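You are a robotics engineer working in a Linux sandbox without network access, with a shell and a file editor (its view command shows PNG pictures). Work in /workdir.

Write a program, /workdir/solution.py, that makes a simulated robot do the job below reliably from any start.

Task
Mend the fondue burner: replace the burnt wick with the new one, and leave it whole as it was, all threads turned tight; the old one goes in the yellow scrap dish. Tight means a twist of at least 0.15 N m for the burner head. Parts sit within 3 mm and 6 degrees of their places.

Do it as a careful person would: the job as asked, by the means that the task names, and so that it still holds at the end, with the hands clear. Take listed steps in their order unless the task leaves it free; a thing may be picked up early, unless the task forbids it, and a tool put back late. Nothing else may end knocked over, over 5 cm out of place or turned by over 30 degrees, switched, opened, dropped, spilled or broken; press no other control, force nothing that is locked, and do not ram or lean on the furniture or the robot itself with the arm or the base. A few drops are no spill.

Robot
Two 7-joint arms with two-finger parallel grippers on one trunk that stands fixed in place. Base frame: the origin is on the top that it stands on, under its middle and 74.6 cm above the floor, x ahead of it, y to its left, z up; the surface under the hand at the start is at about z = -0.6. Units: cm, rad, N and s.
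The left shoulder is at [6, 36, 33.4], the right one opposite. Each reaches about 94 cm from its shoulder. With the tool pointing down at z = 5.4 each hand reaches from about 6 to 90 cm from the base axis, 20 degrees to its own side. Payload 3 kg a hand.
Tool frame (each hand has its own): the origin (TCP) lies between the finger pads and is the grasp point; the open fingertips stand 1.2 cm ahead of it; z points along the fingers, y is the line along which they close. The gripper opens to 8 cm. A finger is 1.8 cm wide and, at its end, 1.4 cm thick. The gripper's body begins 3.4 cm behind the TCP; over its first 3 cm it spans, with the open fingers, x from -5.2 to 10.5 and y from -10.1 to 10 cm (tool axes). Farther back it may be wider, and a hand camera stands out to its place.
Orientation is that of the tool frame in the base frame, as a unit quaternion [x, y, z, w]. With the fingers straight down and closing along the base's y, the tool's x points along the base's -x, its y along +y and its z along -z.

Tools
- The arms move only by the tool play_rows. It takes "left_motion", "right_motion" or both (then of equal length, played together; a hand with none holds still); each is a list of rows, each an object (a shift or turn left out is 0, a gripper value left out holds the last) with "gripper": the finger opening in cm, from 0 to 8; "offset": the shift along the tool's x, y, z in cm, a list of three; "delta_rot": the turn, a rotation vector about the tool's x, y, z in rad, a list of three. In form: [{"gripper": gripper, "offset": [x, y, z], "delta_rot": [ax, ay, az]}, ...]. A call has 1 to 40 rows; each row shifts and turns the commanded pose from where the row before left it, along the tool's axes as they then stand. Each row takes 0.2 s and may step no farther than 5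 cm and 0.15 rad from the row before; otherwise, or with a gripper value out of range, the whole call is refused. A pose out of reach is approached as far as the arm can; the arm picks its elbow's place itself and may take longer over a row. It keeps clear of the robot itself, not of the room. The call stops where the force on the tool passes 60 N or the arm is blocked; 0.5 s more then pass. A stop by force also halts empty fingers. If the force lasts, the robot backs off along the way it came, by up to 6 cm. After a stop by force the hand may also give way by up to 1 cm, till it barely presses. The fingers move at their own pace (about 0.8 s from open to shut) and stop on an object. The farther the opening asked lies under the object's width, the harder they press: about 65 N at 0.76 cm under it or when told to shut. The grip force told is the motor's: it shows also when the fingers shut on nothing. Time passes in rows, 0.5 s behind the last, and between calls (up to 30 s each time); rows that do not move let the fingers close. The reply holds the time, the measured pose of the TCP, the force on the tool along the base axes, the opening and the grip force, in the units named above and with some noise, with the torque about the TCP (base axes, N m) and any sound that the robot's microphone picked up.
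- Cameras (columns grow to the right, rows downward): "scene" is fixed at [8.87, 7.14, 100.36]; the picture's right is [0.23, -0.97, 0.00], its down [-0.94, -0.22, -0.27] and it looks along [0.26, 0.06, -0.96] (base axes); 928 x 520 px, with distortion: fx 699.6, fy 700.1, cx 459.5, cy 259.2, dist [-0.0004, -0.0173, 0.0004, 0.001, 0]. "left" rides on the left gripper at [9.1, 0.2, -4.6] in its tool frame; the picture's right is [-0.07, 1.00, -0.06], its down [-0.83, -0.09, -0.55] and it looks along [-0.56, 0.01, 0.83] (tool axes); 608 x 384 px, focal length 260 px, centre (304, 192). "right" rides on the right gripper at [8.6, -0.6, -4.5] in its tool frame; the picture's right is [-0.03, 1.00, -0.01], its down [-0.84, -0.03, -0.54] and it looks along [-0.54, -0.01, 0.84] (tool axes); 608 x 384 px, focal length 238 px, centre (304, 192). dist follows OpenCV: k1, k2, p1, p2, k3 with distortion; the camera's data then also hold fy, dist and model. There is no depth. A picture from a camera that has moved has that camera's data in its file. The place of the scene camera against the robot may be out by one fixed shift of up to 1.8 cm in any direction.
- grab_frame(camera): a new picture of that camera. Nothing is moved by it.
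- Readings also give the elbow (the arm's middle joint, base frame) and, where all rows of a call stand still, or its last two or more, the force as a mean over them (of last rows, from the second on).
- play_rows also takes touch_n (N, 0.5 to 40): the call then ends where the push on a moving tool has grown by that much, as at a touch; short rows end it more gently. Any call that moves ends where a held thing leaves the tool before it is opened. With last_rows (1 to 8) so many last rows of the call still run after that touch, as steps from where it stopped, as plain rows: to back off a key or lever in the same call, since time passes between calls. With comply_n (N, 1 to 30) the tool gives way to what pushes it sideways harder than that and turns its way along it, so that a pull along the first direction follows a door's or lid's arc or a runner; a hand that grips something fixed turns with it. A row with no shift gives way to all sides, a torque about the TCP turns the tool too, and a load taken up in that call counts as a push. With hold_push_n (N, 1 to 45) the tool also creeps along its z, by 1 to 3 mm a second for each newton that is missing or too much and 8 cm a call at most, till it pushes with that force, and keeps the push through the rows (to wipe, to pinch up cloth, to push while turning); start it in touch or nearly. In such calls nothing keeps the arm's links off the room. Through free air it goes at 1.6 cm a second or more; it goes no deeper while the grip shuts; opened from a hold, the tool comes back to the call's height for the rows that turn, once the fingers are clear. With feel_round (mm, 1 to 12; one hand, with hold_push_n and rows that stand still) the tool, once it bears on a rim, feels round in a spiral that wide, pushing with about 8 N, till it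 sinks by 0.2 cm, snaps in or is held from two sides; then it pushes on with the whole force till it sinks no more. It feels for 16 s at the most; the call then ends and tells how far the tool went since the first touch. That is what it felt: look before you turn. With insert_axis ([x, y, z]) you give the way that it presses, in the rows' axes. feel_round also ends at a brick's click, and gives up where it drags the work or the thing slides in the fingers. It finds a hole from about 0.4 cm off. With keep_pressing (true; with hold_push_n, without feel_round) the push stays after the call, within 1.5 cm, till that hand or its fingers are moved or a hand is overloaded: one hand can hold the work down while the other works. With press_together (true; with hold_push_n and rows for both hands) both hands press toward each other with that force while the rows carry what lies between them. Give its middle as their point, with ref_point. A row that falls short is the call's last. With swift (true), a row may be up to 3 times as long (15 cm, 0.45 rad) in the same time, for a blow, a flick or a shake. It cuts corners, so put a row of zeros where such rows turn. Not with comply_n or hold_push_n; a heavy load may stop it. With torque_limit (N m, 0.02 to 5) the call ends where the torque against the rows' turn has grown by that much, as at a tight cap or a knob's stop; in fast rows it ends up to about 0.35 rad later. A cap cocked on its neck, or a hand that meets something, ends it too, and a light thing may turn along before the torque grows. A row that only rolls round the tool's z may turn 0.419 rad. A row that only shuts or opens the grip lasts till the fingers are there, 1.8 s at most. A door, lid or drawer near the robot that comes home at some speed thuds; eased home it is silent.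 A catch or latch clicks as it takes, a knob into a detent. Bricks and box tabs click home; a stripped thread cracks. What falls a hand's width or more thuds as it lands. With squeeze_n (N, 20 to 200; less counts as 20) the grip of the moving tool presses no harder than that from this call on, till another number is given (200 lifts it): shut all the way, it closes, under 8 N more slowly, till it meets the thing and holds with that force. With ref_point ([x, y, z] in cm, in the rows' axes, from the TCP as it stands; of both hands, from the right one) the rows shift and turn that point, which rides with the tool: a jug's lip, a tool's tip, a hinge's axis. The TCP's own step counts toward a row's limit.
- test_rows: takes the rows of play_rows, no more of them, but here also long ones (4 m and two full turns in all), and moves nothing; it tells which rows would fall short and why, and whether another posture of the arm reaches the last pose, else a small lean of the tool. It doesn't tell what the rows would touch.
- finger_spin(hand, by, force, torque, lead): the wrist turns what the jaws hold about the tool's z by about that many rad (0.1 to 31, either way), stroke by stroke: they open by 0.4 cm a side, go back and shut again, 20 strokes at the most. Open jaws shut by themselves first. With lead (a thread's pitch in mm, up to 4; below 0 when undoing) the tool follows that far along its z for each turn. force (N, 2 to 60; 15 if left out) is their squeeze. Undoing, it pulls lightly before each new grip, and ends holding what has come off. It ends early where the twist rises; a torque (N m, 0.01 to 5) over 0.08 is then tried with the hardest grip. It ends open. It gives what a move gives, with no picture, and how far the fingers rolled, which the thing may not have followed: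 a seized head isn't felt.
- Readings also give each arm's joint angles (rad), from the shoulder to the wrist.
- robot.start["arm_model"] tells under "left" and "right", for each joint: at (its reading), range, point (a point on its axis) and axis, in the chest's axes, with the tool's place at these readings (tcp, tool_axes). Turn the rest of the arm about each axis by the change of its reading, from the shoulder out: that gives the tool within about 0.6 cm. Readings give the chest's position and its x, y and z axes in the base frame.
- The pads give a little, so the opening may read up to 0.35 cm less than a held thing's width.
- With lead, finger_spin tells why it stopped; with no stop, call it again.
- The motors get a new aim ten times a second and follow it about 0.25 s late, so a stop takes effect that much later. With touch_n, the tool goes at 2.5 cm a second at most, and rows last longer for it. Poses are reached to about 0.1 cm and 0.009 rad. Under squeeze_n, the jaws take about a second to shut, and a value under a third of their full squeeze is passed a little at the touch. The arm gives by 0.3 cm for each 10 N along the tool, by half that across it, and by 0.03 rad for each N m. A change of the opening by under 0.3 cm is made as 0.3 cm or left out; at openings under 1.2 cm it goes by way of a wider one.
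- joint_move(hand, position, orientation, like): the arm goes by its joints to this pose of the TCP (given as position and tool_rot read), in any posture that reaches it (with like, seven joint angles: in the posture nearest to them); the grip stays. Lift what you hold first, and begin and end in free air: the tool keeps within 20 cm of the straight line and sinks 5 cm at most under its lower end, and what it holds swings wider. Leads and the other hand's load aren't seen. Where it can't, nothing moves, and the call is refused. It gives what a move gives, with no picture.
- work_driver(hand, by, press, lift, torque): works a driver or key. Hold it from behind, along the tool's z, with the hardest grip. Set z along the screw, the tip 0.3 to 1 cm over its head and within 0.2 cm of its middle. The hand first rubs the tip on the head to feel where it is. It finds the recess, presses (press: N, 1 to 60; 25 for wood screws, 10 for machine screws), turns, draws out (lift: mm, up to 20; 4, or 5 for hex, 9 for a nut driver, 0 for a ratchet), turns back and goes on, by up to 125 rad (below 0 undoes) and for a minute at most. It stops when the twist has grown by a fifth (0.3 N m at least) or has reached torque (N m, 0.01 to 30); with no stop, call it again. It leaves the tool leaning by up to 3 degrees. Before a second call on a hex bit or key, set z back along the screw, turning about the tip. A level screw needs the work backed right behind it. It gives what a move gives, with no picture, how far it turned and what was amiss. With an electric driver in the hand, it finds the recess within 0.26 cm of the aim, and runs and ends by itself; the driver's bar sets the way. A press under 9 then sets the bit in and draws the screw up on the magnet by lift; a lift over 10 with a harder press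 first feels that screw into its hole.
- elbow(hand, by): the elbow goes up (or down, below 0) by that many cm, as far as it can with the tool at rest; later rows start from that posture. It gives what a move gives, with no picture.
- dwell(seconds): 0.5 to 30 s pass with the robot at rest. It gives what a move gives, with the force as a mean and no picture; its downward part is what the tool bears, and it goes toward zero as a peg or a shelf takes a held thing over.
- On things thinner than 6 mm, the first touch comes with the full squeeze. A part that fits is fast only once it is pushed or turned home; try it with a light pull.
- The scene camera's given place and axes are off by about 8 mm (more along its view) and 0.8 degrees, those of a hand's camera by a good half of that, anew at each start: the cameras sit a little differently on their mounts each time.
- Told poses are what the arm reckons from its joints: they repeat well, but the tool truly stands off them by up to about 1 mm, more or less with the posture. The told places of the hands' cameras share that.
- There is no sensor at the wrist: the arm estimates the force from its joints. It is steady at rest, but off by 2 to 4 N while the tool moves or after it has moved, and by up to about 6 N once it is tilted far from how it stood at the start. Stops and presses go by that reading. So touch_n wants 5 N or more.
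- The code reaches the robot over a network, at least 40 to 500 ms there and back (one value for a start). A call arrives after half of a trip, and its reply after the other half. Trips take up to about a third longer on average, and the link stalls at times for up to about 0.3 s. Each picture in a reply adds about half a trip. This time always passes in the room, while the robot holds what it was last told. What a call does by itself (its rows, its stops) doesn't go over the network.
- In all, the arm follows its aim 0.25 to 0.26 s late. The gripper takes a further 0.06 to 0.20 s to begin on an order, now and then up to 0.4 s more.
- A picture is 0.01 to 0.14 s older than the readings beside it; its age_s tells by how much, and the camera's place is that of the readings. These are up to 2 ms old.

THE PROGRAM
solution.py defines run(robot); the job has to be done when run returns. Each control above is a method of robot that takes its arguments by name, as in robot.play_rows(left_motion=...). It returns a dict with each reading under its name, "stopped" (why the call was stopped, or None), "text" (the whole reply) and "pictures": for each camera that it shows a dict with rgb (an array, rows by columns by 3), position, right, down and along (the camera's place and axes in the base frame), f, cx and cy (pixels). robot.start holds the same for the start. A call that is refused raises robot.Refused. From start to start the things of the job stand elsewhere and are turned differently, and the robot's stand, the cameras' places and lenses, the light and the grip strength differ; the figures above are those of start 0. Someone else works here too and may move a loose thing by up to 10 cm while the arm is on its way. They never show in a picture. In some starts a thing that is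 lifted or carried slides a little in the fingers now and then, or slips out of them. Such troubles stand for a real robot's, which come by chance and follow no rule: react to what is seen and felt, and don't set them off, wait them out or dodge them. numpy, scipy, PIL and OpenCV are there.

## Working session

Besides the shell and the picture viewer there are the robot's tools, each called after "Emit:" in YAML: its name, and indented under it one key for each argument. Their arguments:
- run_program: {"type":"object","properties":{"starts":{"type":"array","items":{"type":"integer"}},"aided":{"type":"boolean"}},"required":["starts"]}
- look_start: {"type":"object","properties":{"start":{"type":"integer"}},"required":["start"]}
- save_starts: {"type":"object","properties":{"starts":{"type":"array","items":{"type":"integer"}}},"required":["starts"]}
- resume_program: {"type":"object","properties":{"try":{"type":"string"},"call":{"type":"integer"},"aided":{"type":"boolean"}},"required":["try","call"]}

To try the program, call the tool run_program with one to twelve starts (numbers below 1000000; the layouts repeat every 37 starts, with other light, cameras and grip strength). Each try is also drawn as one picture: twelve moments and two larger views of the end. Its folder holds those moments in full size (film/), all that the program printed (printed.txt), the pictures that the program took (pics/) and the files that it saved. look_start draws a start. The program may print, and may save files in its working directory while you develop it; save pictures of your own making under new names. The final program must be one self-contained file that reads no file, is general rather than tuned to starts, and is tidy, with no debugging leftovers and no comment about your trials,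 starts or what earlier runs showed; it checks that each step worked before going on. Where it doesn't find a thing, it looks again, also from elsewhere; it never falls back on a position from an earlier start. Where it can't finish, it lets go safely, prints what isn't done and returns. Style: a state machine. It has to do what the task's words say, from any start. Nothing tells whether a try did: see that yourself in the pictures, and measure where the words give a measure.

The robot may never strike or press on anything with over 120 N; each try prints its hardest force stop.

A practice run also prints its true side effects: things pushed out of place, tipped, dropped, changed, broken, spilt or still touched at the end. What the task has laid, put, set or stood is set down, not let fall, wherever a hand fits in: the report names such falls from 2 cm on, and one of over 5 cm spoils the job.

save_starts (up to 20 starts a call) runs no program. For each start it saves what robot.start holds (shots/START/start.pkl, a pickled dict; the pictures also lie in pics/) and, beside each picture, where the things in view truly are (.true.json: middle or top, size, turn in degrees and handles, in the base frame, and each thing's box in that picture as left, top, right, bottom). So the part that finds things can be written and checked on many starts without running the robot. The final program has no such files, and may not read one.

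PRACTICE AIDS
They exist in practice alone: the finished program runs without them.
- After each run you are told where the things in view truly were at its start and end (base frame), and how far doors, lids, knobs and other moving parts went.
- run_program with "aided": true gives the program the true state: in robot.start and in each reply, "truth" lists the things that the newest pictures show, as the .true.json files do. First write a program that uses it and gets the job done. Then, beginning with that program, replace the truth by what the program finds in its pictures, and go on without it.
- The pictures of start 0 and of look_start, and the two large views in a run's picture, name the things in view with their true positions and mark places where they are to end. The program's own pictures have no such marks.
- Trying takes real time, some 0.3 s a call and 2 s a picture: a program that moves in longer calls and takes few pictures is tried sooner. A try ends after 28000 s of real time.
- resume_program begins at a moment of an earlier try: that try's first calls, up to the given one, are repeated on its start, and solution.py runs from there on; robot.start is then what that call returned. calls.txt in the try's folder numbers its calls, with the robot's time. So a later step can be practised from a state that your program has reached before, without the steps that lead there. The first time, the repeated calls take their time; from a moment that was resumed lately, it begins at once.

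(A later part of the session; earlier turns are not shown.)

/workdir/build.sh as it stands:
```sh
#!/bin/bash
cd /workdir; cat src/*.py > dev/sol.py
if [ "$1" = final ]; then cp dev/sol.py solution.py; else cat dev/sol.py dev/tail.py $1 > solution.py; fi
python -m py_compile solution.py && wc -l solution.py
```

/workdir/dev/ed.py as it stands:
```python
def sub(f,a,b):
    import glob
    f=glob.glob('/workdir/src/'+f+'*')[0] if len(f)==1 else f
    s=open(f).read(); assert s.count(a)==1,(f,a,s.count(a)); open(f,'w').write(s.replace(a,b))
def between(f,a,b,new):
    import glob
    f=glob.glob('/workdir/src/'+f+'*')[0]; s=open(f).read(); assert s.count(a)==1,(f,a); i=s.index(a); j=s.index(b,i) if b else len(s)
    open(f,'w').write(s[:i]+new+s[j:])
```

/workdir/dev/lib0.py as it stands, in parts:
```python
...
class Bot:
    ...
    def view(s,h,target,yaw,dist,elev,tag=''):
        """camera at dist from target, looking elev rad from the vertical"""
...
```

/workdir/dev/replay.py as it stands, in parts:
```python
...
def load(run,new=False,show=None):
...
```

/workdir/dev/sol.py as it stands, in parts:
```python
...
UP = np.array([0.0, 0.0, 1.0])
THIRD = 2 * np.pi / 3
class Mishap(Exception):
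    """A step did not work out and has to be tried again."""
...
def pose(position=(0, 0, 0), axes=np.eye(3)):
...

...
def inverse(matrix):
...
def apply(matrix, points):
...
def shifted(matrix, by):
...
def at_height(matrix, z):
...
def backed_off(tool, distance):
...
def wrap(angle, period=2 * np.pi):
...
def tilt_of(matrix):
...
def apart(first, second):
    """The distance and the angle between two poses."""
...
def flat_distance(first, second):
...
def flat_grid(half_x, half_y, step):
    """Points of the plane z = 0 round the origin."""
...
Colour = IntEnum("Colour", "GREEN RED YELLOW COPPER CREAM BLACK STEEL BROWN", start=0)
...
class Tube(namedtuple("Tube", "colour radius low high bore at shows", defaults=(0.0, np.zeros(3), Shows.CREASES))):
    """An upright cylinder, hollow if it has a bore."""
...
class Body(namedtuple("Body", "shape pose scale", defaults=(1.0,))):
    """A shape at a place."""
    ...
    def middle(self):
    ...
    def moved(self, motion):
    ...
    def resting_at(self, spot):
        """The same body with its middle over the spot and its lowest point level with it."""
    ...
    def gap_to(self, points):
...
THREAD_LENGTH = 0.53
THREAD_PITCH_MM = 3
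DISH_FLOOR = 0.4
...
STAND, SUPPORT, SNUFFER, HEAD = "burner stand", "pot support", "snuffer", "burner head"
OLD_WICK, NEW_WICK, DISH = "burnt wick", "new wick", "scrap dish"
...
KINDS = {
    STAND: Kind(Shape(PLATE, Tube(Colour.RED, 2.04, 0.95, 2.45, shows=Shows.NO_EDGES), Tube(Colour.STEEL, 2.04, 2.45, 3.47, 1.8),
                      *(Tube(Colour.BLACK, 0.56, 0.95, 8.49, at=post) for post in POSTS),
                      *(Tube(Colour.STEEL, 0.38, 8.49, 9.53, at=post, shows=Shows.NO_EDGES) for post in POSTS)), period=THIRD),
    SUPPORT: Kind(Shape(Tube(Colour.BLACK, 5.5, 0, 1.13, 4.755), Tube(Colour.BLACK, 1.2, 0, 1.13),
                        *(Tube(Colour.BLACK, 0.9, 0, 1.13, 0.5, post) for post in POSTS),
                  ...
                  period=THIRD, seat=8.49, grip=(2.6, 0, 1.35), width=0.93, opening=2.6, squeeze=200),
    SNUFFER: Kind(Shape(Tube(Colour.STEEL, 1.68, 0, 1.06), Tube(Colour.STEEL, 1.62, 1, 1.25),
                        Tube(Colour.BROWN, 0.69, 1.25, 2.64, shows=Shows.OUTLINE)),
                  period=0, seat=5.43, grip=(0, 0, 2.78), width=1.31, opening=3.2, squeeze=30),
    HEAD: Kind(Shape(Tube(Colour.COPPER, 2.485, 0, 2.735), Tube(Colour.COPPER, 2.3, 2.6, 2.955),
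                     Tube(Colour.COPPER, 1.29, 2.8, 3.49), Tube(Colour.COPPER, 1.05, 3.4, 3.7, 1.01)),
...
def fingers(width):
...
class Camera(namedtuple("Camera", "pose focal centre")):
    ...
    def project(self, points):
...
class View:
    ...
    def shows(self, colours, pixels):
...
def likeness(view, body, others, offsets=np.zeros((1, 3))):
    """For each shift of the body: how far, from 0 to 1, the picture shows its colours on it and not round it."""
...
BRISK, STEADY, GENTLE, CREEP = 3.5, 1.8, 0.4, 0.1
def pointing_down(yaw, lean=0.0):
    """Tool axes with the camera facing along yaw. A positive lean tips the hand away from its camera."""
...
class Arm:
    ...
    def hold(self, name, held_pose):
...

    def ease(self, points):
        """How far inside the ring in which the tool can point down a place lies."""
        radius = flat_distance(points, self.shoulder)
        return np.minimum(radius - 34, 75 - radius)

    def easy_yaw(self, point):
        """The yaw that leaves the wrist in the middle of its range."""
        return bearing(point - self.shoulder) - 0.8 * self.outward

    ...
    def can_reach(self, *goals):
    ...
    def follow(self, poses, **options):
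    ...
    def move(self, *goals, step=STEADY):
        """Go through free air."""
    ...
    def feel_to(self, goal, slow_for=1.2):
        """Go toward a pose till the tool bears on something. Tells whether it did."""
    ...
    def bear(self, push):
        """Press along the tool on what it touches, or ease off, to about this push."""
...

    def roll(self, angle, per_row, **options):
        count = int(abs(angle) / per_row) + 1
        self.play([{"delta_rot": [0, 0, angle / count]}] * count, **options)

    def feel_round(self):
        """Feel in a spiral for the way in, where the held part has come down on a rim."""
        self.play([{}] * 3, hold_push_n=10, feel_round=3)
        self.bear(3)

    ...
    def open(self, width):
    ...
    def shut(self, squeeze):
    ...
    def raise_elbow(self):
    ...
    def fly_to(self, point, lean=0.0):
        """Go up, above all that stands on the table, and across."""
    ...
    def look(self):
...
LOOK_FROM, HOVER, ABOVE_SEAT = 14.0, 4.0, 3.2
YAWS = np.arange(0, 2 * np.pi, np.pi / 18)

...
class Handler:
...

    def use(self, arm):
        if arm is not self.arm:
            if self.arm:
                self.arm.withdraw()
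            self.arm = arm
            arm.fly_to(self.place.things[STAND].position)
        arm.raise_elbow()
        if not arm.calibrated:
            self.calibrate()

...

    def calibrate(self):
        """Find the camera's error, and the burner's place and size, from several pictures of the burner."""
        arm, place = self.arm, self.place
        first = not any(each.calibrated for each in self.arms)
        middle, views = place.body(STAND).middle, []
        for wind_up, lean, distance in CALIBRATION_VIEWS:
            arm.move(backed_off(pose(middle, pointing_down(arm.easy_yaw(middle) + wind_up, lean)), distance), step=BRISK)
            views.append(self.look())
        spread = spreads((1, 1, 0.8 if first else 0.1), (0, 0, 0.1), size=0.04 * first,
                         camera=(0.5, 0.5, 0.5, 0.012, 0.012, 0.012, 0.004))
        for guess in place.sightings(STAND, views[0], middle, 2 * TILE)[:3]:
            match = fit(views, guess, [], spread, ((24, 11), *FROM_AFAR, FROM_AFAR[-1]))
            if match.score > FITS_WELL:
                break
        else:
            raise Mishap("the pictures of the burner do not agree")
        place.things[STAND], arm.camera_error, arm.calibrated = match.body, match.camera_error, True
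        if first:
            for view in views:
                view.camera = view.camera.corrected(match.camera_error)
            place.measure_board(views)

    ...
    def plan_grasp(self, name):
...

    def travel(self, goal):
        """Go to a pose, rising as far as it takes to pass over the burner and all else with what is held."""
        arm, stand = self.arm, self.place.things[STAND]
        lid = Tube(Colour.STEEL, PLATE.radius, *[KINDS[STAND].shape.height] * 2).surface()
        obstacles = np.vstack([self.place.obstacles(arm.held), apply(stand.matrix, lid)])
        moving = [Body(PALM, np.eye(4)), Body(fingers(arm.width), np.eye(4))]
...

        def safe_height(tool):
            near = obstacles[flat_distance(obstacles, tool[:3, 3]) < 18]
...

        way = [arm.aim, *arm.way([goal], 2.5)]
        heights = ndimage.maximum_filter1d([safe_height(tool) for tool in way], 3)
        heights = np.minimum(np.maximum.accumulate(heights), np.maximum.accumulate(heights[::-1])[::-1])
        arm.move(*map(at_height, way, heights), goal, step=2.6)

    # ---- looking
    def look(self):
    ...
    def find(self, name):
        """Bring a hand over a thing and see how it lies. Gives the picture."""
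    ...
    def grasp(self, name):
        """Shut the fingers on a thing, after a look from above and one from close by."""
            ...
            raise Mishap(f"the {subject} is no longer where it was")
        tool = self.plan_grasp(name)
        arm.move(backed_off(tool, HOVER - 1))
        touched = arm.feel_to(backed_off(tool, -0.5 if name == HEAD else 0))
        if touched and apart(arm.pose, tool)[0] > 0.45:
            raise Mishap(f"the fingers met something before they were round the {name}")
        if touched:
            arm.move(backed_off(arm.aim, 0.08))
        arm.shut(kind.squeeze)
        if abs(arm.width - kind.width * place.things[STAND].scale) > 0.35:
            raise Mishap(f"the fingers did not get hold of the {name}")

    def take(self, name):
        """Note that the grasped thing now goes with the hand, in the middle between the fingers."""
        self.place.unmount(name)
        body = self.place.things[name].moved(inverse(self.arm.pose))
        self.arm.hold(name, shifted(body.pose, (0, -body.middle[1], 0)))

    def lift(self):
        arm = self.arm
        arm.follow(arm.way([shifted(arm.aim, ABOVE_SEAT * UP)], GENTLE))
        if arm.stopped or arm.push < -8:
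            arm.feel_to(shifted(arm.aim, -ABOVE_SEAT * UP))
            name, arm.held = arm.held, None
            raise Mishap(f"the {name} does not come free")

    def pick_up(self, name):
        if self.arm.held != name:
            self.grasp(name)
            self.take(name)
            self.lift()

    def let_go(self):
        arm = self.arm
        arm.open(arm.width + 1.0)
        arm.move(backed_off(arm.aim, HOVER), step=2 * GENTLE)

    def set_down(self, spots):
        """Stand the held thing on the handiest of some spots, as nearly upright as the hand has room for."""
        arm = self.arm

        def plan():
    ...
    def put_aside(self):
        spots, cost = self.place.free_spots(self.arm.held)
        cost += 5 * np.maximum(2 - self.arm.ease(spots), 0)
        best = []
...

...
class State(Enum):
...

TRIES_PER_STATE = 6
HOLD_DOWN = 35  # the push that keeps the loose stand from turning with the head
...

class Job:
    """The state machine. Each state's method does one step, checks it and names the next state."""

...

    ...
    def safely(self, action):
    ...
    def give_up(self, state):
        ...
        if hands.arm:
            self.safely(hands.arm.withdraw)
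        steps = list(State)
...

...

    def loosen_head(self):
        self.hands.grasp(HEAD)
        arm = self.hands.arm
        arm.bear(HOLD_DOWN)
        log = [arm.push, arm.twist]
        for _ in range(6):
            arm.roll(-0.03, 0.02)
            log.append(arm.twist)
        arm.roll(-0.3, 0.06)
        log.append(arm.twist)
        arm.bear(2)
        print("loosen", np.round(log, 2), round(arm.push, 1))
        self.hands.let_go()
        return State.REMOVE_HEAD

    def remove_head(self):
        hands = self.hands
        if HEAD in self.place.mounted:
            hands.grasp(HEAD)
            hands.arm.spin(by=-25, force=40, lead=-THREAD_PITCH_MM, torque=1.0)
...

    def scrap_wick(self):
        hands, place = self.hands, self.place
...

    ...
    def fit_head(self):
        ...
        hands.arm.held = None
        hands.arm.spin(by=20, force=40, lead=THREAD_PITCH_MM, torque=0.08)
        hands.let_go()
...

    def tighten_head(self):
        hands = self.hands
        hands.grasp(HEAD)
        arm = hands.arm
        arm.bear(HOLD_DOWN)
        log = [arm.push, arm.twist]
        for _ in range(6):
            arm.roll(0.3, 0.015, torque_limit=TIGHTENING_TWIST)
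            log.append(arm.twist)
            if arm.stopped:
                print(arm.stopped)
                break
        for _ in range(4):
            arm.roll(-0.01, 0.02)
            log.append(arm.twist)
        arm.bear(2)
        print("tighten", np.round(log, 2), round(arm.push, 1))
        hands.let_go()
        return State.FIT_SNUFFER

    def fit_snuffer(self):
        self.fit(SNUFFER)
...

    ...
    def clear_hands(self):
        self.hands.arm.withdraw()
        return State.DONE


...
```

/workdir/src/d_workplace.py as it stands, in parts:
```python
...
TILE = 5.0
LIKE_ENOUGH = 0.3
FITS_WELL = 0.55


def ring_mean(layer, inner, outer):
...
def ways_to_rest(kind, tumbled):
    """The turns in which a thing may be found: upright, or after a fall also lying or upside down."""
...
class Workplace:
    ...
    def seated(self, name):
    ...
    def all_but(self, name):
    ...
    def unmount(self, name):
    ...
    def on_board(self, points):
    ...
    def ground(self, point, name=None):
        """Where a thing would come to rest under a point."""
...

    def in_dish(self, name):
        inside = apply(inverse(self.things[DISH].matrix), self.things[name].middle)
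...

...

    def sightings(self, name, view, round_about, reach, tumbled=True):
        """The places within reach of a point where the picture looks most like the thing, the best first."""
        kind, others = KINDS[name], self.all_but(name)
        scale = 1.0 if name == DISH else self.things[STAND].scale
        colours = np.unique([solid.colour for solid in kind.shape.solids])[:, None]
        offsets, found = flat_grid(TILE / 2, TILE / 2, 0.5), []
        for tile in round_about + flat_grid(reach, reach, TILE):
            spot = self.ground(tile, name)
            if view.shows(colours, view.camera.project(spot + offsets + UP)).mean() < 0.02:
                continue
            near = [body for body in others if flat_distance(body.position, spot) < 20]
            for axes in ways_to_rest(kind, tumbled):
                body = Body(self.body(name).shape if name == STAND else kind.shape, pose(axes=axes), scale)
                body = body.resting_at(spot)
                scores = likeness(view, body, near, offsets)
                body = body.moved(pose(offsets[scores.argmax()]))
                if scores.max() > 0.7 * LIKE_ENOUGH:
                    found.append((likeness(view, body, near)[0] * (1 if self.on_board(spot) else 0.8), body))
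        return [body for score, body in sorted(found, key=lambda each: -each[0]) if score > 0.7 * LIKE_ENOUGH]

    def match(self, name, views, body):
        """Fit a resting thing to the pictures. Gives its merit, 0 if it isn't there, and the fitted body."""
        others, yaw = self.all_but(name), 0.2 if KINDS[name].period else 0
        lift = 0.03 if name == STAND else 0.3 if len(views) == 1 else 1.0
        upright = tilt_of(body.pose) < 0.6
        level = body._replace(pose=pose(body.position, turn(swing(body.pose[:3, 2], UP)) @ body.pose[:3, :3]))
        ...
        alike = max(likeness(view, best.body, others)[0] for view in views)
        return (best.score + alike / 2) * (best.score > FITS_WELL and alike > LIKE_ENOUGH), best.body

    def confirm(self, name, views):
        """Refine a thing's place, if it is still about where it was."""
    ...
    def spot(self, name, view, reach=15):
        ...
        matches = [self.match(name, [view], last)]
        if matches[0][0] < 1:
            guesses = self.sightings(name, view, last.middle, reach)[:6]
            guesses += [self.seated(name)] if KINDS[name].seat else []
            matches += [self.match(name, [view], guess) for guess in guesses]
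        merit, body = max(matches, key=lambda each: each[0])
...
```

```bash
cd /workdir && python dev/replay.py 014_start20 -m 190,300 | cut -c1-200;python dev/replay.py 014_start20 -c 0,400 | grep -E "leant|slipped|left the|spin|roll|bear" | cut -c1-250
```

```text
   >>> 88 loosen [35.85  0.15 -0.14 -0.18 -0.04 -0.14  0.01 -0.03  0.03] 1.1
   190 hold burner head edge 0.96 was err [-0.14  0.05 -0.21] tilt 0/0 now err [-0.1   0.06 -0.17] tilt 0/0
   190 match burner stand 1 merit 1.35 edge 0.88 like [0.94] err [-0.06  0.02 -0.12] tilt 0/0 yaw 0.2
   193 hold burner head edge 0.96 was err [-0.12  0.11 -0.11] tilt 0/0 now err [-0.09  0.13 -0.11] tilt 0/0
   193 match burner stand 1 merit 1.30 edge 0.86 like [0.88] err [-0.07  0.06 -0.1 ] tilt 0/0 yaw 0.2
   205 match burner stand 2 merit 1.34 edge 0.88 like [0.91 0.9 ] err [-0.03 -0.04 -0.1 ] tilt 0/0 yaw -0.6
   205 match burner head 2 merit 1.31 edge 0.91 like [0.76 0.8 ] err [ 0.01 -0.05 -0.12] tilt 0/0
   208 match burner stand 1 merit 1.43 edge 0.97 like [0.92] err [-0.01 -0.04 -0.09] tilt 0/0 yaw -0.4
   212 match burner stand 2 merit 1.39 edge 0.94 like [0.89 0.9 ] err [-0.   -0.01 -0.06] tilt 0/0 yaw -0.5
   >>> 221 stopped in row 5 (right hand): the torque grew by the amount asked; the commanded pose is now the measured one
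   >>> 226 tighten [35.08  0.14  0.35  0.32  0.14  0.12  0.07  0.08] 2.8
   231 match snuffer 1 merit 1.24 edge 0.84 like [0.8] err [-0.06 -0.02 -0.11] tilt 0/0
   235 match snuffer 2 merit 1.10 edge 0.68 like [0.8  0.51] err [-0.05 -0.06 -0.1 ] tilt 0/0
   >>> 243 Trying to put the snuffer back: the snuffer slipped out of the fingers.
   247 match snuffer 1 merit 0.00 edge 0.09 like [0.09] err [-0.01 -0.23  5.39] tilt 0/18
   247 match snuffer 1 merit 0.00 edge 0.47 like [0.] err [ 1.95  1.24 -4.72] tilt 90/18
   247 match snuffer 1 merit 0.00 edge 0.48 like [0.] err [-0.01  2.03 -4.71] tilt 90/18
   247 match snuffer 1 merit 1.11 edge 0.79 like [0.76] err [ 2.04  0.81 -4.72] tilt 90/18
   247 match snuffer 1 merit 0.00 edge 0.51 like [0.74] err [ 1.89  2.96 -5.03] tilt 6/18
   247 match snuffer 1 merit 0.00 edge 0.30 like [0.55] err [-13.56  16.05  -6.31] tilt 66/18
   247 match snuffer 1 merit 0.00 edge 0.38 like [0.38] err [-12.45  17.6   -5.84] tilt 180/18
   247 match snuffer 1 merit 0.94 edge 0.62 like [0.52] err [-0.31 -0.68 -0.04] tilt 16/18
   >>> 248 Trying to put the snuffer back: there is no room for the right hand there.
   252 match snuffer 1 merit 0.00 edge 0.91 like [0.] err [ 1.58  0.65 -4.92] tilt 97/18
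   252 match snuffer 1 merit 0.00 edge 0.00 like [1.] err [ 1.04 -1.69 -4.72] tilt 90/18
   252 match snuffer 1 merit 0.00 edge 0.14 like [0.9] err [ 1.04 -1.69 -4.71] tilt 90/18
   252 match snuffer 1 merit 0.00 edge 0.37 like [0.68] err [-13.98  16.71  -5.55] tilt 90/18
   252 match snuffer 1 merit 0.00 edge 0.31 like [0.7] err [-13.3   15.78  -6.03] tilt 162/18
   252 match snuffer 1 merit 0.00 edge 0.29 like [0.57] err [-12.78  16.11  -6.  ] tilt 80/18
   252 match snuffer 1 merit 0.00 edge 0.30 like [0.6] err [-12.4   15.29  -5.81] tilt 90/18
   252 match snuffer 1 merit 1.22 edge 0.82 like [0.78] err [-0.03  0.   -0.27] tilt 19/18
   255 match snuffer 2 merit 1.27 edge 0.86 like [0.79 0.83] err [-0.04 -0.01 -0.25] tilt 19/18
   264 hold snuffer edge 0.79 was err [-0.06  0.09 -0.12] tilt 0/2 now err [-0.07  0.04 -0.17] tilt 0/2
   264 match burner stand 1 merit 1.41 edge 0.96 like [0.91] err [-0.   -0.02 -0.08] tilt 0/0 yaw -0.3
   267 hold snuffer edge 0.77 was err [-0.12  0.05 -0.17] tilt 0/2 now err [-0.09  0.07 -0.13] tilt 0/2
   267 match burner stand 1 merit 1.43 edge 0.97 like [0.93] err [-0.01 -0.01 -0.08] tilt 0/0 yaw -0.4
   276 match burner stand 2 merit 1.37 edge 0.91 like [0.92 0.92] err [-0.01 -0.04 -0.09] tilt 0/0 yaw -0.3
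   276 match snuffer 2 merit 1.28 edge 0.85 like [0.75 0.84] err [ 0.02  0.08 -0.27] tilt 0/0
   279 match pot support 1 merit 1.35 edge 0.96 like [0.79] err [-0.03 -0.02 -0.04] tilt 0/0 yaw -0.0
   282 match pot support 2 merit 1.39 edge 0.92 like [0.77 0.94] err [-0.05  0.01 -0.07] tilt 0/0 yaw -0.1
   291 hold pot support edge 0.99 was err [-0.06 -0.04 -0.12] tilt 0/0 yaw 0.6 now err [-0.06  0.02 -0.13] tilt 0/0 yaw 0.4
   291 match burner stand 1 merit 1.38 edge 0.93 like [0.9] err [ 0.03  0.   -0.09] tilt 0/0 yaw -0.3
   294 hold pot support edge 0.97 was err [-0.02  0.08 -0.1 ] tilt 0/0 yaw 0.4 now err [-0.01  0.08 -0.11] tilt 0/0 yaw 0.5
   294 match burner stand 1 merit 1.37 edge 0.92 like [0.91] err [ 0.03 -0.01 -0.1 ] tilt 0/0 yaw -0.2
   >>> 304 The new wick is in, the burner is whole with its head tight, and the burnt wick is in the dish.
41 t83 r feel_to<set_down<put_aside<remove_supp [18.96, -0.48, 3.19] F [-0.5, -0.1, -0.3] Tz 0.25 w 0.92 j3,7 0.234 -0.789  ['the right upper arm leant on something, up to 7 N']
42 t86 r feel_to<set_down<put_aside<remove_supp [18.98, -0.44, 2.38] F [-0.5, 0.2, 0.4] Tz 0.26 w 0.92 j3,7 0.192 -0.759 row 12 (right hand): TOUCH ['the right upper arm leant on something, up to 6 N']
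80 t149 r bear<loosen_head [38.91, -17.34, 7.74] F [-9.7, -4.0, 35.8] Tz 0.15 w 2.52 j3,7 0.22 -1.477  
81 t151 r roll<loosen_head [38.91, -17.34, 7.74] F [-9.2, -3.9, 35.5] Tz -0.14 w 2.52 j3,7 0.223 -1.492  
82 t152 r roll<loosen_head [38.91, -17.34, 7.74] F [-9.7, -4.6, 35.4] Tz -0.18 w 2.52 j3,7 0.23 -1.522  
83 t153 r roll<loosen_head [38.91, -17.33, 7.74] F [-8.6, -5.9, 35.7] Tz -0.04 w 2.52 j3,7 0.236 -1.545  
84 t154 r roll<loosen_head [38.92, -17.33, 7.75] F [-9.3, -5.7, 35.6] Tz -0.14 w 2.52 j3,7 0.241 -1.571  
85 t156 r roll<loosen_head [38.92, -17.33, 7.74] F [-9.1, -4.9, 35.4] Tz 0.01 w 2.52 j3,7 0.255 -1.614  
86 t157 r roll<loosen_head [38.92, -17.33, 7.74] F [-8.6, -5.3, 34.7] Tz -0.03 w 2.52 j3,7 0.258 -1.635  
87 t159 r roll<loosen_head [38.93, -17.32, 7.74] F [-10.3, -4.9, 36.8] Tz 0.03 w 2.52 j3,7 0.316 -1.906  
88 t161 r bear<loosen_head [38.93, -17.32, 7.75] F [0.2, 1.4, 1.1] Tz 0.06 w 2.52 j3,7 0.316 -1.909  
103 t232 r spin<remove_head [38.76, -17.36, 8.99] F [-0.4, 1.2, 1.0] Tz 0.1 w 2.52 j3,7 1.065 -3.649 it has come off its thread and is still held ['fingers rolled: -11.868', 'strokes: 5']
199 t406 r bear<feel_round<lower_onto_seat<fit_he [38.9, -17.65, 8.23] F [3.6, 2.5, 0.8] Tz 0.14 w 2.46 j3,7 0.946 -1.213  
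200 t450 r spin<fit_head [38.79, -17.91, 7.82] F [-1.1, 0.5, 2.5] Tz 0.17 w 3.88 j3,7 0.438 0.323 the twist at the wrist rose to the torque asked for ['fingers rolled: 8.604', 'strokes: 5']
219 t479 r bear<tighten_head [38.79, -17.88, 7.76] F [-10.3, -5.9, 35.1] Tz 0.14 w 2.52 j3,7 0.19 -1.515  
220 t484 r roll<tighten_head [38.8, -17.86, 7.74] F [-10.0, -1.7, 33.0] Tz 0.35 w 2.52 j3,7 0.134 -1.241  
221 t486 r roll<tighten_head [38.78, -17.89, 7.67] F [-3.5, -0.3, 5.2] Tz 0.32 w 2.52 j3,7 0.127 -1.189 row 5 (right hand): the torque grew by the amount asked; the commanded pose is now the measured one 
222 t487 r roll<tighten_head [38.77, -17.89, 7.67] F [-1.0, 0.9, 3.1] Tz 0.14 w 2.52 j3,7 0.127 -1.194  
223 t488 r roll<tighten_head [38.77, -17.89, 7.67] F [-0.4, 1.4, 3.3] Tz 0.12 w 2.52 j3,7 0.129 -1.201  
224 t489 r roll<tighten_head [38.77, -17.89, 7.67] F [0.2, 1.9, 3.1] Tz 0.07 w 2.52 j3,7 0.131 -1.21  
225 t490 r roll<tighten_head [38.77, -17.88, 7.67] F [0.1, 1.7, 2.7] Tz 0.08 w 2.52 j3,7 0.131 -1.218  
226 t493 r bear<tighten_head [38.77, -17.88, 7.67] F [0.1, 1.9, 2.8] Tz 0.09 w 2.52 j3,7 0.131 -1.22  
243 t522 r move<travel<lower_onto_seat<fit [38.79, -17.9, 15.35] F [0.2, 1.6, 0.7] Tz 0.14 w 0.0 j3,7 0.143 -0.394 row 13 (right hand): the held thing left the tool; the commanded pose is now the measured one 
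   >>> 243 Trying to put the snuffer back: the snuffer slipped out of the fingers.
286 t591 r feel_to<grasp<pick_up<fit [19.09, -0.42, 2.29] F [-0.5, 0.5, 2.3] Tz 0.02 w 2.32 j3,7 0.162 -0.833  ['the right upper arm leant on something, up to 5 N']
```

```bash
cd /workdir && cat > dev/truth.py <<'E'
import pickle,sys
L=pickle.load(open('/workdir/runs/%s/log.pkl'%sys.argv[1],'rb')); last={}
names=sys.argv[2].split(',') if len(sys.argv)>2 else None
for i,(n,k,r) in enumerate(L):
    if isinstance(r,str) or not r.get('pictures'): continue
    for t in r.get('truth') or []:
        if 'centre' in t and (not names or any(x in t['name'] for x in names)):
            v=(t['centre'],t['yaw'],t['tilt'])
            if last.get(t['name'])!=v: print(i,t['name'],*v)
            last[t['name']]=v
E
python dev/truth.py 014_start9 stand,head; echo; python dev/truth.py 014_start20 stand,head,leaf; echo;  python dev/truth.py 014_start0 stand,head
cat > dev/x1.py <<'E'
def run(robot):
    h='right'
    def play(rows,**k): return robot.play_rows(**{h+'_motion':rows},**k)
    def tr():
        T={t['name']:t for t in robot.grab_frame(camera=h)['truth']}
        return [T[n]['yaw'] if n in T else None for n in ('burner head','burner stand')]
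    print(robot.start[h+'_wrist_torque'][2],tr())
    for k in range(7):
        out=[]
        for j in range(4):
            r=play([{'delta_rot':[0,0,0.015]}]*2+[{}]*3); out.append(r[h+'_wrist_torque'][2])
        print(round(0.12*(k+1),2),out,r[h+'_ft_force'],tr(),[l for l in r['text'].split('\n') if 'sound' in l or 'hear' in l])
E
./build.sh dev/x1.py; sed -n '217,223p' runs/014_start20/calls.txt | cut -c1-150
```

```text
0 burner head [28.2, 0.6, 5.4] -91.0 0
0 burner stand [28.2, 0.6, 5.8] -91.0 0
106 burner head [28.2, 0.6, 5.4] -66.0 0
120 burner head [28.0, 0.7, 5.9] -127.0 0
120 burner stand [28.0, 0.7, 5.8] 1.0 0
141 burner head [18.9, -19.4, 6.2] -146.0 0
141 burner stand [28.0, 0.7, 5.8] 48.0 0
153 burner head [18.9, -19.4, 2.8] -146.0 0
217 burner head [21.7, -24.6, 2.8] -146.0 0

0 burner head [39.1, -17.3, 5.4] 150.0 0
0 fondue burner leaflet [35.6, -47.8, 13.1] 150.0 0
0 burner stand [39.1, -17.3, 5.8] 150.0 0
47 fondue burner leaflet [36.9, -46.5, 13.1] 145.0 0
60 burner head [39.0, -17.3, 5.4] 150.0 0
60 burner stand [39.0, -17.3, 5.8] 150.0 0
93 burner head [39.0, -17.3, 5.4] 176.0 0
107 burner head [53.8, -15.5, 5.9] 15.0 0
107 burner stand [38.9, -17.4, 5.8] 150.0 0
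116 burner head [53.8, -15.6, 2.9] 15.0 0
190 burner head [39.0, -17.4, 14.5] -15.0 0
193 burner head [38.9, -17.5, 8.6] -15.0 0
203 burner head [38.8, -17.9, 5.4] -177.0 0
203 burner stand [38.8, -17.9, 5.8] 150.0 0
231 burner head [38.8, -17.9, 5.4] 169.0 0
291 fondue burner leaflet [37.1, -46.3, 13.1] 145.0 0

0 burner head [35.2, 0.4, 4.9] -93.0 0
7 burner stand [35.2, 0.4, 5.3] -93.0 0
53 burner stand [35.2, 0.4, 5.4] -93.0 0
108 burner head [35.2, 0.4, 4.9] -65.0 0
122 burner head [38.7, -11.8, 5.6] 78.0 0
122 burner stand [35.3, 0.4, 5.4] -92.0 0
131 burner head [38.9, -11.8, 2.4] 78.0 0
196 burner head [33.4, -13.9, 2.4] 78.0 0
1439 solution.py
217 474.9 s play_rows
218 476.5 s play_rows
219 479.0 s play_rows
220 484.0 s play_rows
221 486.1 s play_rows
222 487.2 s play_rows
223 488.3 s play_rows
```

Emit:
resume_program:
  try: "014_start20"
  call: 219
  aided: true

```text
start 20: the program ran to its end; ended at 536 s after 36 calls; force stops 0; side effects: fb head is still touched; picture: runs/015_start20/film.png
truly, at the start (base frame, cm): new wick middle [61.2, -11.6, 1.2], turned -97.0 degrees; snuffer middle [39.1, -17.3, 7.8], turned 150.0 degrees; pot support middle [38.5, -18.3, 10.1], turned 150.0 degrees; burner head middle [39.1, -17.3, 5.4], turned 150.0 degrees; yellow scrap dish top [58.4, -32.1, 1.4], turned 158.0 degrees; fondue burner leaflet middle [35.6, -47.8, 13.1], turned 150.0 degrees; burner stand middle [39.1, -17.3, 5.8], turned 150.0 degrees; green work board middle [39.1, -17.3, 0.4], turned 150.0 degrees; scrap dish middle [58.4, -32.1, 2.0], turned -22.0 degrees
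truly, at the end (base frame, cm): new wick middle [39.2, -17.7, 4.4], turned -73.0 degrees; snuffer middle [35.4, -3.5, 2.3], turned -170.0 degrees; pot support middle [20.9, -3.2, 1.6], turned 170.0 degrees; burner head middle [39.1, -17.7, 5.4], turned 151.0 degrees; burnt wick middle [58.5, -32.1, 2.8], turned 150.0 degrees; yellow scrap dish top [58.4, -32.0, 1.4], turned 158.0 degrees; burner stand middle [39.1, -17.7, 5.8], turned 133.0 degrees; green work board middle [39.1, -17.3, 0.4], turned 150.0 degrees; scrap dish middle [58.4, -32.0, 2.0], turned -22.0 degrees; fondue burner leaflet middle [36.9, -46.5, 13.1], turned 145.0 degrees
0.14 [-177.0, 150.0]
0.12 [0.25, 0.22, 0.1, 0.17] [-9.6, -5.4, 35.5] [177.0, 150.0] []
0.24 [0.32, 0.24, 0.33, 0.24] [-8.3, -2.8, 34.1] [171.0, 150.0] []
0.36 [0.21, 0.24, 0.36, 0.39] [-7.7, -1.1, 30.9] [167.0, 150.0] []
0.48 [0.55, 0.62, 0.72, 0.78] [-4.1, -3.4, 30.9] [166.0, 149.0] []
0.6 [0.82, 0.91, 0.9, 0.91] [-2.6, -0.9, 29.1] [163.0, 146.0] []
0.72 [0.97, 0.97, 0.88, 0.9] [-1.8, 1.6, 28.2] [157.0, 140.0] []
0.84 [0.96, 0.99, 0.93, 0.95] [-0.8, -2.4, 27.7] [151.0, 133.0] []
```

```bash
cd /workdir && cat > dev/x1.py <<'E'
def run(robot):
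    h='left'
    def play(rows,**k): return robot.play_rows(**{h+'_motion':rows},**k)
    def tr():
        T={t['name']:t for t in robot.grab_frame(camera=h)['truth']}
        return [T[n]['yaw'] if n in T else None for n in ('burner head','burner stand')],T['burner head']['centre'],T['burner head']['tilt']
    def steps(a,n,rest=0): return [play([{'delta_rot':[0,0,a/2]}]*2+[{}]*rest)[h+'_wrist_torque'][2] for j in range(n)]
    r=play([{'gripper':3.6},{}]); print('open',r[h+'_wrist_torque'][2])
    print('free',steps(-.03,5),steps(.03,5),steps(.06,3),steps(-.06,3))
    r=play([{'gripper':0},{}],squeeze_n=200); print(r[h+'_grip_force'])
    r=play([{'offset':[0,0,.23]}]*5+[{}]*3); print('bear',r[h+'_wrist_torque'][2],tr())
    for k in range(4): print(steps(.03,6),tr())
    for k in range(3): print(steps(-.03,6),tr())
    play([{'offset':[0,0,-.23]}]*5+[{}]*3)
    for k in range(6):
        play([{'gripper':3.5},{}]); 
        if k: play([{'delta_rot':[0,0,.4]}]*6)
        play([{'gripper':0},{}],squeeze_n=40)
        o=[]
        for j in range(2):
            r=play([{'delta_rot':[0,0,-.12],'offset':[0,0,-.12*.3/6.283]}]*10); o.append((r[h+'_wrist_torque'][2],r[h+'_ft_force'],tr()))
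        print(k,o)
E
./build.sh dev/x1.py
```

```text
1449 solution.py
```

Emit:
resume_program:
  try: "014_start9"
  call: 115
  aided: true

```text
start 9: the program ran to its end; ended at 306 s after 111 calls; force stops 0; side effects: fb head is still touched; picture: runs/016_start9/film.png
truly, at the start (base frame, cm): new wick middle [19.8, 18.4, 2.4], turned -174.0 degrees; snuffer middle [28.2, 0.6, 7.9], turned -91.0 degrees; pot support middle [29.3, 0.6, 10.3], turned -91.0 degrees; burner head middle [28.2, 0.6, 5.4], turned -91.0 degrees; yellow scrap dish top [29.7, 24.3, 1.3], turned -85.0 degrees; fondue burner leaflet middle [55.6, 12.3, 13.1], turned -92.0 degrees; scrap dish middle [29.7, 24.3, 2.0], turned 95.0 degrees; burner stand middle [28.2, 0.6, 5.8], turned -91.0 degrees; green work board middle [28.2, 0.6, 0.4], turned -91.0 degrees
truly, at the end (base frame, cm): new wick middle [19.8, 18.4, 2.4], turned -174.0 degrees; snuffer middle [22.0, -12.5, 2.3], turned -130.0 degrees; pot support middle [32.9, -21.7, 1.5], turned -90.0 degrees; burner head middle [28.2, 0.7, 6.0], turned 42.0 degrees; yellow scrap dish top [29.7, 24.3, 1.3], turned -85.0 degrees; burner stand middle [28.2, 0.7, 5.8], turned -93.0 degrees; green work board middle [28.2, 0.6, 0.4], turned -91.0 degrees; scrap dish middle [29.7, 24.3, 2.0], turned 95.0 degrees; fondue burner leaflet middle [55.6, 12.3, 13.1], turned -92.0 degrees
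open -0.03
free [-0.04, -0.1, -0.14, -0.15, -0.12] [-0.15, -0.21, -0.17, -0.21, -0.19] [-0.22, -0.05, -0.06] [-0.17, -0.22, -0.14]
40.7
bear -0.12 ([-66.0, -91.0], [28.2, 0.6, 5.4], 0)
[-0.06, -0.15, -0.08, -0.11, -0.06, 0.0] ([-76.0, -91.0], [28.2, 0.6, 5.4], 0)
[0.05, 0.05, 0.04, 0.1, 0.12, 0.19] ([-86.0, -91.0], [28.2, 0.6, 5.4], 0)
[0.13, 0.1, 0.3, 0.3, 0.6, 0.86] ([-91.0, -91.0], [28.3, 0.6, 5.4], 0)
[0.82, 0.95, 0.94, 0.86, 0.88, 0.66] ([-94.0, -93.0], [28.3, 0.5, 5.4], 0)
[-0.25, -0.42, -0.35, -0.3, -0.23, -0.2] ([-85.0, -93.0], [28.3, 0.5, 5.4], 0)
[-0.2, -0.27, -0.23, -0.27, -0.22, -0.29] ([-75.0, -93.0], [28.3, 0.5, 5.4], 0)
[-0.32, -0.29, -0.31, -0.32, -0.3, -0.21] ([-64.0, -93.0], [28.3, 0.5, 5.4], 0)
0 [(0.06, [0.6, -0.5, -2.3], ([5.0, -93.0], [28.2, 0.7, 5.5], 0)), (-0.28, [0.2, 0.2, -4.8], ([74.0, -93.0], [28.2, 0.7, 5.5], 0))]
1 [(-0.21, [-2.3, -1.2, -0.5], ([143.0, -93.0], [28.2, 0.7, 5.6], 0)), (-0.11, [-0.1, 0.2, -3.5], ([-148.0, -93.0], [28.2, 0.7, 5.6], 0))]
2 [(-0.05, [0.7, -0.6, -4.0], ([-79.0, -93.0], [28.2, 0.7, 5.7], 0)), (0.02, [-0.6, -1.7, -3.7], ([-10.0, -93.0], [28.2, 0.7, 5.8], 0))]
3 [(-0.02, [0.2, 0.7, -0.2], ([58.0, -93.0], [28.2, 0.7, 5.8], 0)), (-0.23, [2.2, 0.9, -0.8], ([127.0, -93.0], [28.2, 0.7, 5.9], 0))]
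4 [(-0.05, [0.1, 0.6, -1.1], ([-164.0, -93.0], [28.2, 0.7, 5.9], 0)), (-0.24, [-0.9, 0.3, -0.3], ([-95.0, -93.0], [28.2, 0.7, 6.1], 0))]
5 [(-0.24, [-0.3, 0.7, -0.2], ([-26.0, -93.0], [28.2, 0.7, 6.0], 0)), (-0.1, [1.3, -0.4, -1.5], ([42.0, -93.0], [28.2, 0.7, 6.0], 0))]
```

```bash
cd /workdir && python - <<'E'
import sys,re; sys.path.insert(0,'dev')
from ed import *
sub('b','Tube(Colour.COPPER, 2.485, 0, 2.735)','Tube(Colour.COPPER, 2.485, 0, 2.735, 2.1)')
sub('b','Tube(Colour.STEEL, 1.68, 0, 1.06)','Tube(Colour.STEEL, 1.68, 0, 1.06, 1.45)')
sub('b','THREAD_PITCH_MM = 3','THREAD_PITCH = 0.3')
sub('d','FITS_WELL = 0.55\n','FITS_WELL = 0.55\nBEYOND_DOUBT = 1.35\n')
between('d','    def sightings(','    def match(','''    def sightings(self, name, view, round_about, reach, tumbled=True):
        """The places within reach of a point where the picture looks most like the thing, the best first."""
        kind, others = KINDS[name], self.all_but(name)
        shape = self.body(name).shape if name == STAND else kind.shape
        scale = 1.0 if name == DISH else self.things[STAND].scale
        colours = np.unique([solid.colour for solid in kind.shape.solids])[:, None]
        spots = [(self.ground(tile, name), False) for tile in round_about + flat_grid(reach, reach, TILE)]
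        spots += [(self.seated(name).position + rise * UP, True) for rise in (0, 1.2) if kind.seat and tumbled]
        offsets, found = flat_grid(TILE / 2, TILE / 2, 0.5), []
        for spot, on_seat in spots:
            if view.shows(colours, view.camera.project(spot + offsets + UP)).mean() < 0.02:
                continue
            near = [body for body in others if flat_distance(body.position, spot) < 20]
            for axes in ways_to_rest(kind, tumbled):
                body = Body(shape, pose(axes=axes), scale).resting_at(spot)
                scores = likeness(view, body, near, offsets)
                body = body.moved(pose(offsets[scores.argmax()]))
                if scores.max() > 0.7 * LIKE_ENOUGH and (on_seat or self.has_room(name, body)):
                    found.append((likeness(view, body, near)[0] * (1 if self.on_board(spot) else 0.8), body))
        return [body for score, body in sorted(found, key=lambda each: -each[0]) if score > 0.7 * LIKE_ENOUGH]

    def has_room(self, name, body):
        return KINDS[name].period or self.body(STAND).gap_to(body.middle[None]) > 0.8

''')
sub('d','''        return (best.score + alike / 2) * (best.score > FITS_WELL and alike > LIKE_ENOUGH), best.body''',
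'''        merit = best.score + alike / 2 + 0.15 * (tilt_of(best.body.pose) < 0.6)
        return merit * (best.score > FITS_WELL and alike > LIKE_ENOUGH), best.body''')
sub('d','if matches[0][0] < 1:','if matches[0][0] < BEYOND_DOUBT:')
sub('d','''            guesses = self.sightings(name, view, last.middle, reach)[:6]
''','''            guesses = self.sightings(name, view, last.middle, reach)
            guesses = guesses[:6] + [guess for guess in guesses[6:] if tilt_of(guess.pose) < 0.1][:2]
''')

between('e','    def ease(','    def easy_yaw','')
between('e','    def roll(','    def feel_round','''    def roll(self, angle, lead=0.0, twist=0.12):
        """Turn about the tool's z, clockwise if positive, following a thread of this lead."""
        count = int(abs(angle) / twist) + 1
        row = {"offset": [0, 0, lead * angle / (2 * np.pi) / count], "delta_rot": [0, 0, angle / count]}
        self.play([row] * count)
        if self.stopped:
            raise Mishap(f"the turn was {self.stopped}")

''')

between('f','    def use(self','    def calibrate','''    def other_shoulder(self, arm):
        return self.arms[arm is self.arms[0]].shoulder

    def ease(self, arm, points):
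        """How far inside the region in which an arm works freely, with its tool pointing down, each point lies."""
        points, board = np.asarray(points), self.place.board
        radius = flat_distance(points, arm.shoulder)
        ease = np.minimum(radius - 34, 75 - radius)
        if apply(inverse(board), arm.shoulder)[0] > self.place.board_half[0]:
            # It stands in line with the leaflet, which its shoulder would brush if it swung far round.
            ease = np.minimum(ease, 20 * ((points - arm.shoulder) @ board[:3, 1] / radius - 0.45))
        return ease

    def use(self, arm):
        if arm is not self.arm:
            self.withdraw()
            self.arm = arm
            arm.fly_to(self.place.things[STAND].position)
        arm.raise_elbow()
        if not arm.calibrated:
            self.calibrate()

    def use_arm_for(self, *points):
        if not (self.arm and self.arm.held):
            self.use(max(self.arms, key=lambda arm: min(self.ease(arm, points).min(), 3) + (arm is self.arm)))

    def withdraw(self):
        if self.arm:
            if self.way_out(self.arm.aim):
                self.travel(*self.way_out(self.arm.aim))
            self.arm.withdraw()

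''')
sub('f','''    def travel(self, goal):''','''    def way_out(self, tool):
        """Close by the other arm a hand may neither rise nor turn: the pose by which it comes and goes, if any."""
        away = (tool[:3, 3] - self.other_shoulder(self.arm)) * (1, 1, 0)
        distance = np.linalg.norm(away)
        return [shifted(tool, away * (32 / distance - 1))] if distance < 28 else []

    def travel(self, goal):''')
sub('f','''        way = [arm.aim, *arm.way([goal], 2.5)]
        heights = ndimage.maximum_filter1d([safe_height(tool) for tool in way], 3)
        heights = np.minimum(np.maximum.accumulate(heights), np.maximum.accumulate(heights[::-1])[::-1])
        arm.move(*map(at_height, way, heights), goal, step=2.6)
''','''        def route(*goals):
            way = [arm.aim, *arm.way(goals, 2.5)]
            heights = ndimage.maximum_filter1d([safe_height(tool) for tool in way], 3)
            heights = np.minimum(np.maximum.accumulate(heights), np.maximum.accumulate(heights[::-1])[::-1])
            return [*map(at_height, way, heights), goal]

        poses, detour = route(goal), self.way_out(arm.aim) + self.way_out(goal)
        if detour and not arm.can_reach(*poses[::len(poses) // 20 + 1]):
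            poses = route(*detour, goal)
        arm.move(*poses, step=2.6)
''')
between('f','''        tool = self.plan_grasp(name)
        arm.move(backed_off(tool, HOVER - 1))''','    def let_go','''        tool = self.plan_grasp(name)
        arm.move(backed_off(tool, HOVER - 1))
        self.close_on(name, tool)

    def close_on(self, name, tool):
        """Go down round a thing and shut. On the head, the fingertips first feel for the shoulder under its collar."""
        arm, kind = self.arm, KINDS[name]
        touched = arm.feel_to(backed_off(tool, -0.5 if name == HEAD else 0))
        if touched and apart(arm.pose, tool)[0] > 0.45 + THREAD_LENGTH * (name == HEAD):
            raise Mishap(f"the fingers met something before they were round the {name}")
        if touched:
            arm.move(backed_off(arm.aim, 0.08))
        arm.shut(kind.squeeze)
        if abs(arm.width - kind.width * self.place.things[STAND].scale) > 0.35:
            raise Mishap(f"the fingers did not get hold of the {name}")

    def head_rise(self):
        """How far above its seat the head is, with the fingers shut on its collar."""
        return self.arm.pose[2, 3] - apply(self.place.seated(HEAD).matrix, KINDS[HEAD].grip)[2]

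    def unscrew(self):
        """Turn the grasped head back, stroke by stroke, by more than it has left of its thread."""
        arm = self.arm
        turns = (THREAD_LENGTH + 0.2 - self.head_rise()) / THREAD_PITCH
        stroke_start = pointing_down(arm.easy_yaw(arm.pose[:3, 3]) - STROKE / 2)
        axis = arm.aim[:3, 3]
        for _ in range(max(round(2 * np.pi * turns / STROKE), 1)):
            tool = at_height(pose(axis, stroke_start), arm.pose[2, 3])
            arm.open(KINDS[HEAD].opening)
            arm.move(backed_off(arm.aim, 0.3), backed_off(tool, 0.3))
            self.close_on(HEAD, tool)
            arm.roll(-STROKE, THREAD_PITCH)
        if self.head_rise() < THREAD_LENGTH - 0.15:
            raise Mishap("the burner head has not risen on its thread")

    def take(self, name):
        """Note that the grasped thing now goes with the hand, in the middle between the fingers."""
        self.place.unmount(name)
        body = self.place.things[name].moved(inverse(self.arm.pose))
        felt = apply(body.matrix, KINDS[name].grip)[2] * (name == HEAD and tilt_of(-body.pose) < 0.1)
        self.arm.hold(name, shifted(body.pose, (0, -body.middle[1], -felt)))

    def lift(self):
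        """Lift the held thing. If that takes force, or the burner comes along, set it back."""
        arm, place = self.arm, self.place
        low = arm.aim
        arm.follow(arm.way([shifted(low, ABOVE_SEAT * UP)], GENTLE))
        stuck = arm.stopped or arm.push < -10
        if arm.held == HEAD and place.on_burner(HEAD):
            stuck = stuck or not place.confirm(STAND, [self.look()])
        if stuck:
            arm.feel_to(low)
            name, arm.held = arm.held, None
            raise Mishap(f"the {name} does not come free")

    def pick_up(self, name):
        if self.arm.held != name:
            self.grasp(name)
            if name == HEAD and self.place.on_burner(HEAD) and tilt_of(self.place.body(HEAD).pose) < 0.08:
                self.unscrew()
            self.take(name)
            self.lift()

''')
sub('f','YAWS = np','STROKE = 2.4\nYAWS = np')
sub('d','''    def in_dish(self''','''    def on_burner(self, name):
        return flat_distance(self.body(name).position, self.things[STAND].position) < 1

    def in_dish(self''')

between('g','TRIES_PER_STATE = 6','class Job','''TRIES_PER_STATE = 8
HOLD_DOWN = 35  # the push that keeps the loose stand from turning with the head

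# Twists in N m. Both lie well over the 0.15 asked for, since the reading is rough.
AT_THE_STOP = 0.55
PADS_SLIPPING = 0.3


''')
between('g','    def loosen_head(','    def scrap_wick','''    def loosen_head(self):
        hands, place = self.hands, self.place
        hands.grasp(HEAD)
        stand = place.things[STAND].pose
        hands.arm.bear(HOLD_DOWN)
        hands.arm.roll(-0.7, THREAD_PITCH, twist=0.04)
        hands.arm.bear(0)
        hands.let_go()
        hands.find(STAND)
        if abs(wrap(apart(stand, place.things[STAND].pose)[1], THIRD)) > 0.35:
            raise Mishap("the stand turned along with the head")
        return State.REMOVE_HEAD

    def remove_head(self):
        self.hands.pick_up(HEAD)
        self.hands.put_aside()
        return State.SCRAP_WICK

''')
sub('g','lead=THREAD_PITCH_MM','lead=10 * THREAD_PITCH')
between('g','    def tighten_head(','    def fit_snuffer','''    def tighten_head(self):
        """Turn in small steps, reading the twist at rest, till it shoots up or stays high as the pads slip."""
        hands = self.hands
        hands.grasp(HEAD)
        arm = hands.arm
        slack, twists = arm.twist, [0.0] * 16
        arm.bear(HOLD_DOWN)
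        while twists[-1] < AT_THE_STOP and np.median(twists[-24:]) < PADS_SLIPPING:
            if len(twists) > 80:
                arm.bear(0)
                raise Mishap("the burner head is not tight yet")
            arm.roll(0.025, THREAD_PITCH)
            twists.append(arm.twist - slack)
        arm.bear(0)
        print("tight", slack, round(hands.head_rise(), 2), " ".join("%.0f" % (100 * t) for t in twists[16:]))
        hands.let_go()
        return State.FIT_SNUFFER

''')
sub('g','self.safely(hands.arm.withdraw)','self.safely(hands.withdraw)')
sub('g','self.hands.arm.withdraw()','self.hands.withdraw()')
sub('f','self.arm.ease(spots), 0)','self.ease(self.arm, spots), 0)\n        cost += np.maximum(28 - flat_distance(spots, self.other_shoulder(self.arm)), 0)')
E
./build.sh; grep -n "\.ease(" src/*.py
```

```text
1491 solution.py
src/f_handling.py:46:            self.use(max(self.arms, key=lambda arm: min(self.ease(arm, points).min(), 3) + (arm is self.arm)))
src/f_handling.py:349:        cost += 5 * np.maximum(2 - self.ease(self.arm, spots), 0)
```

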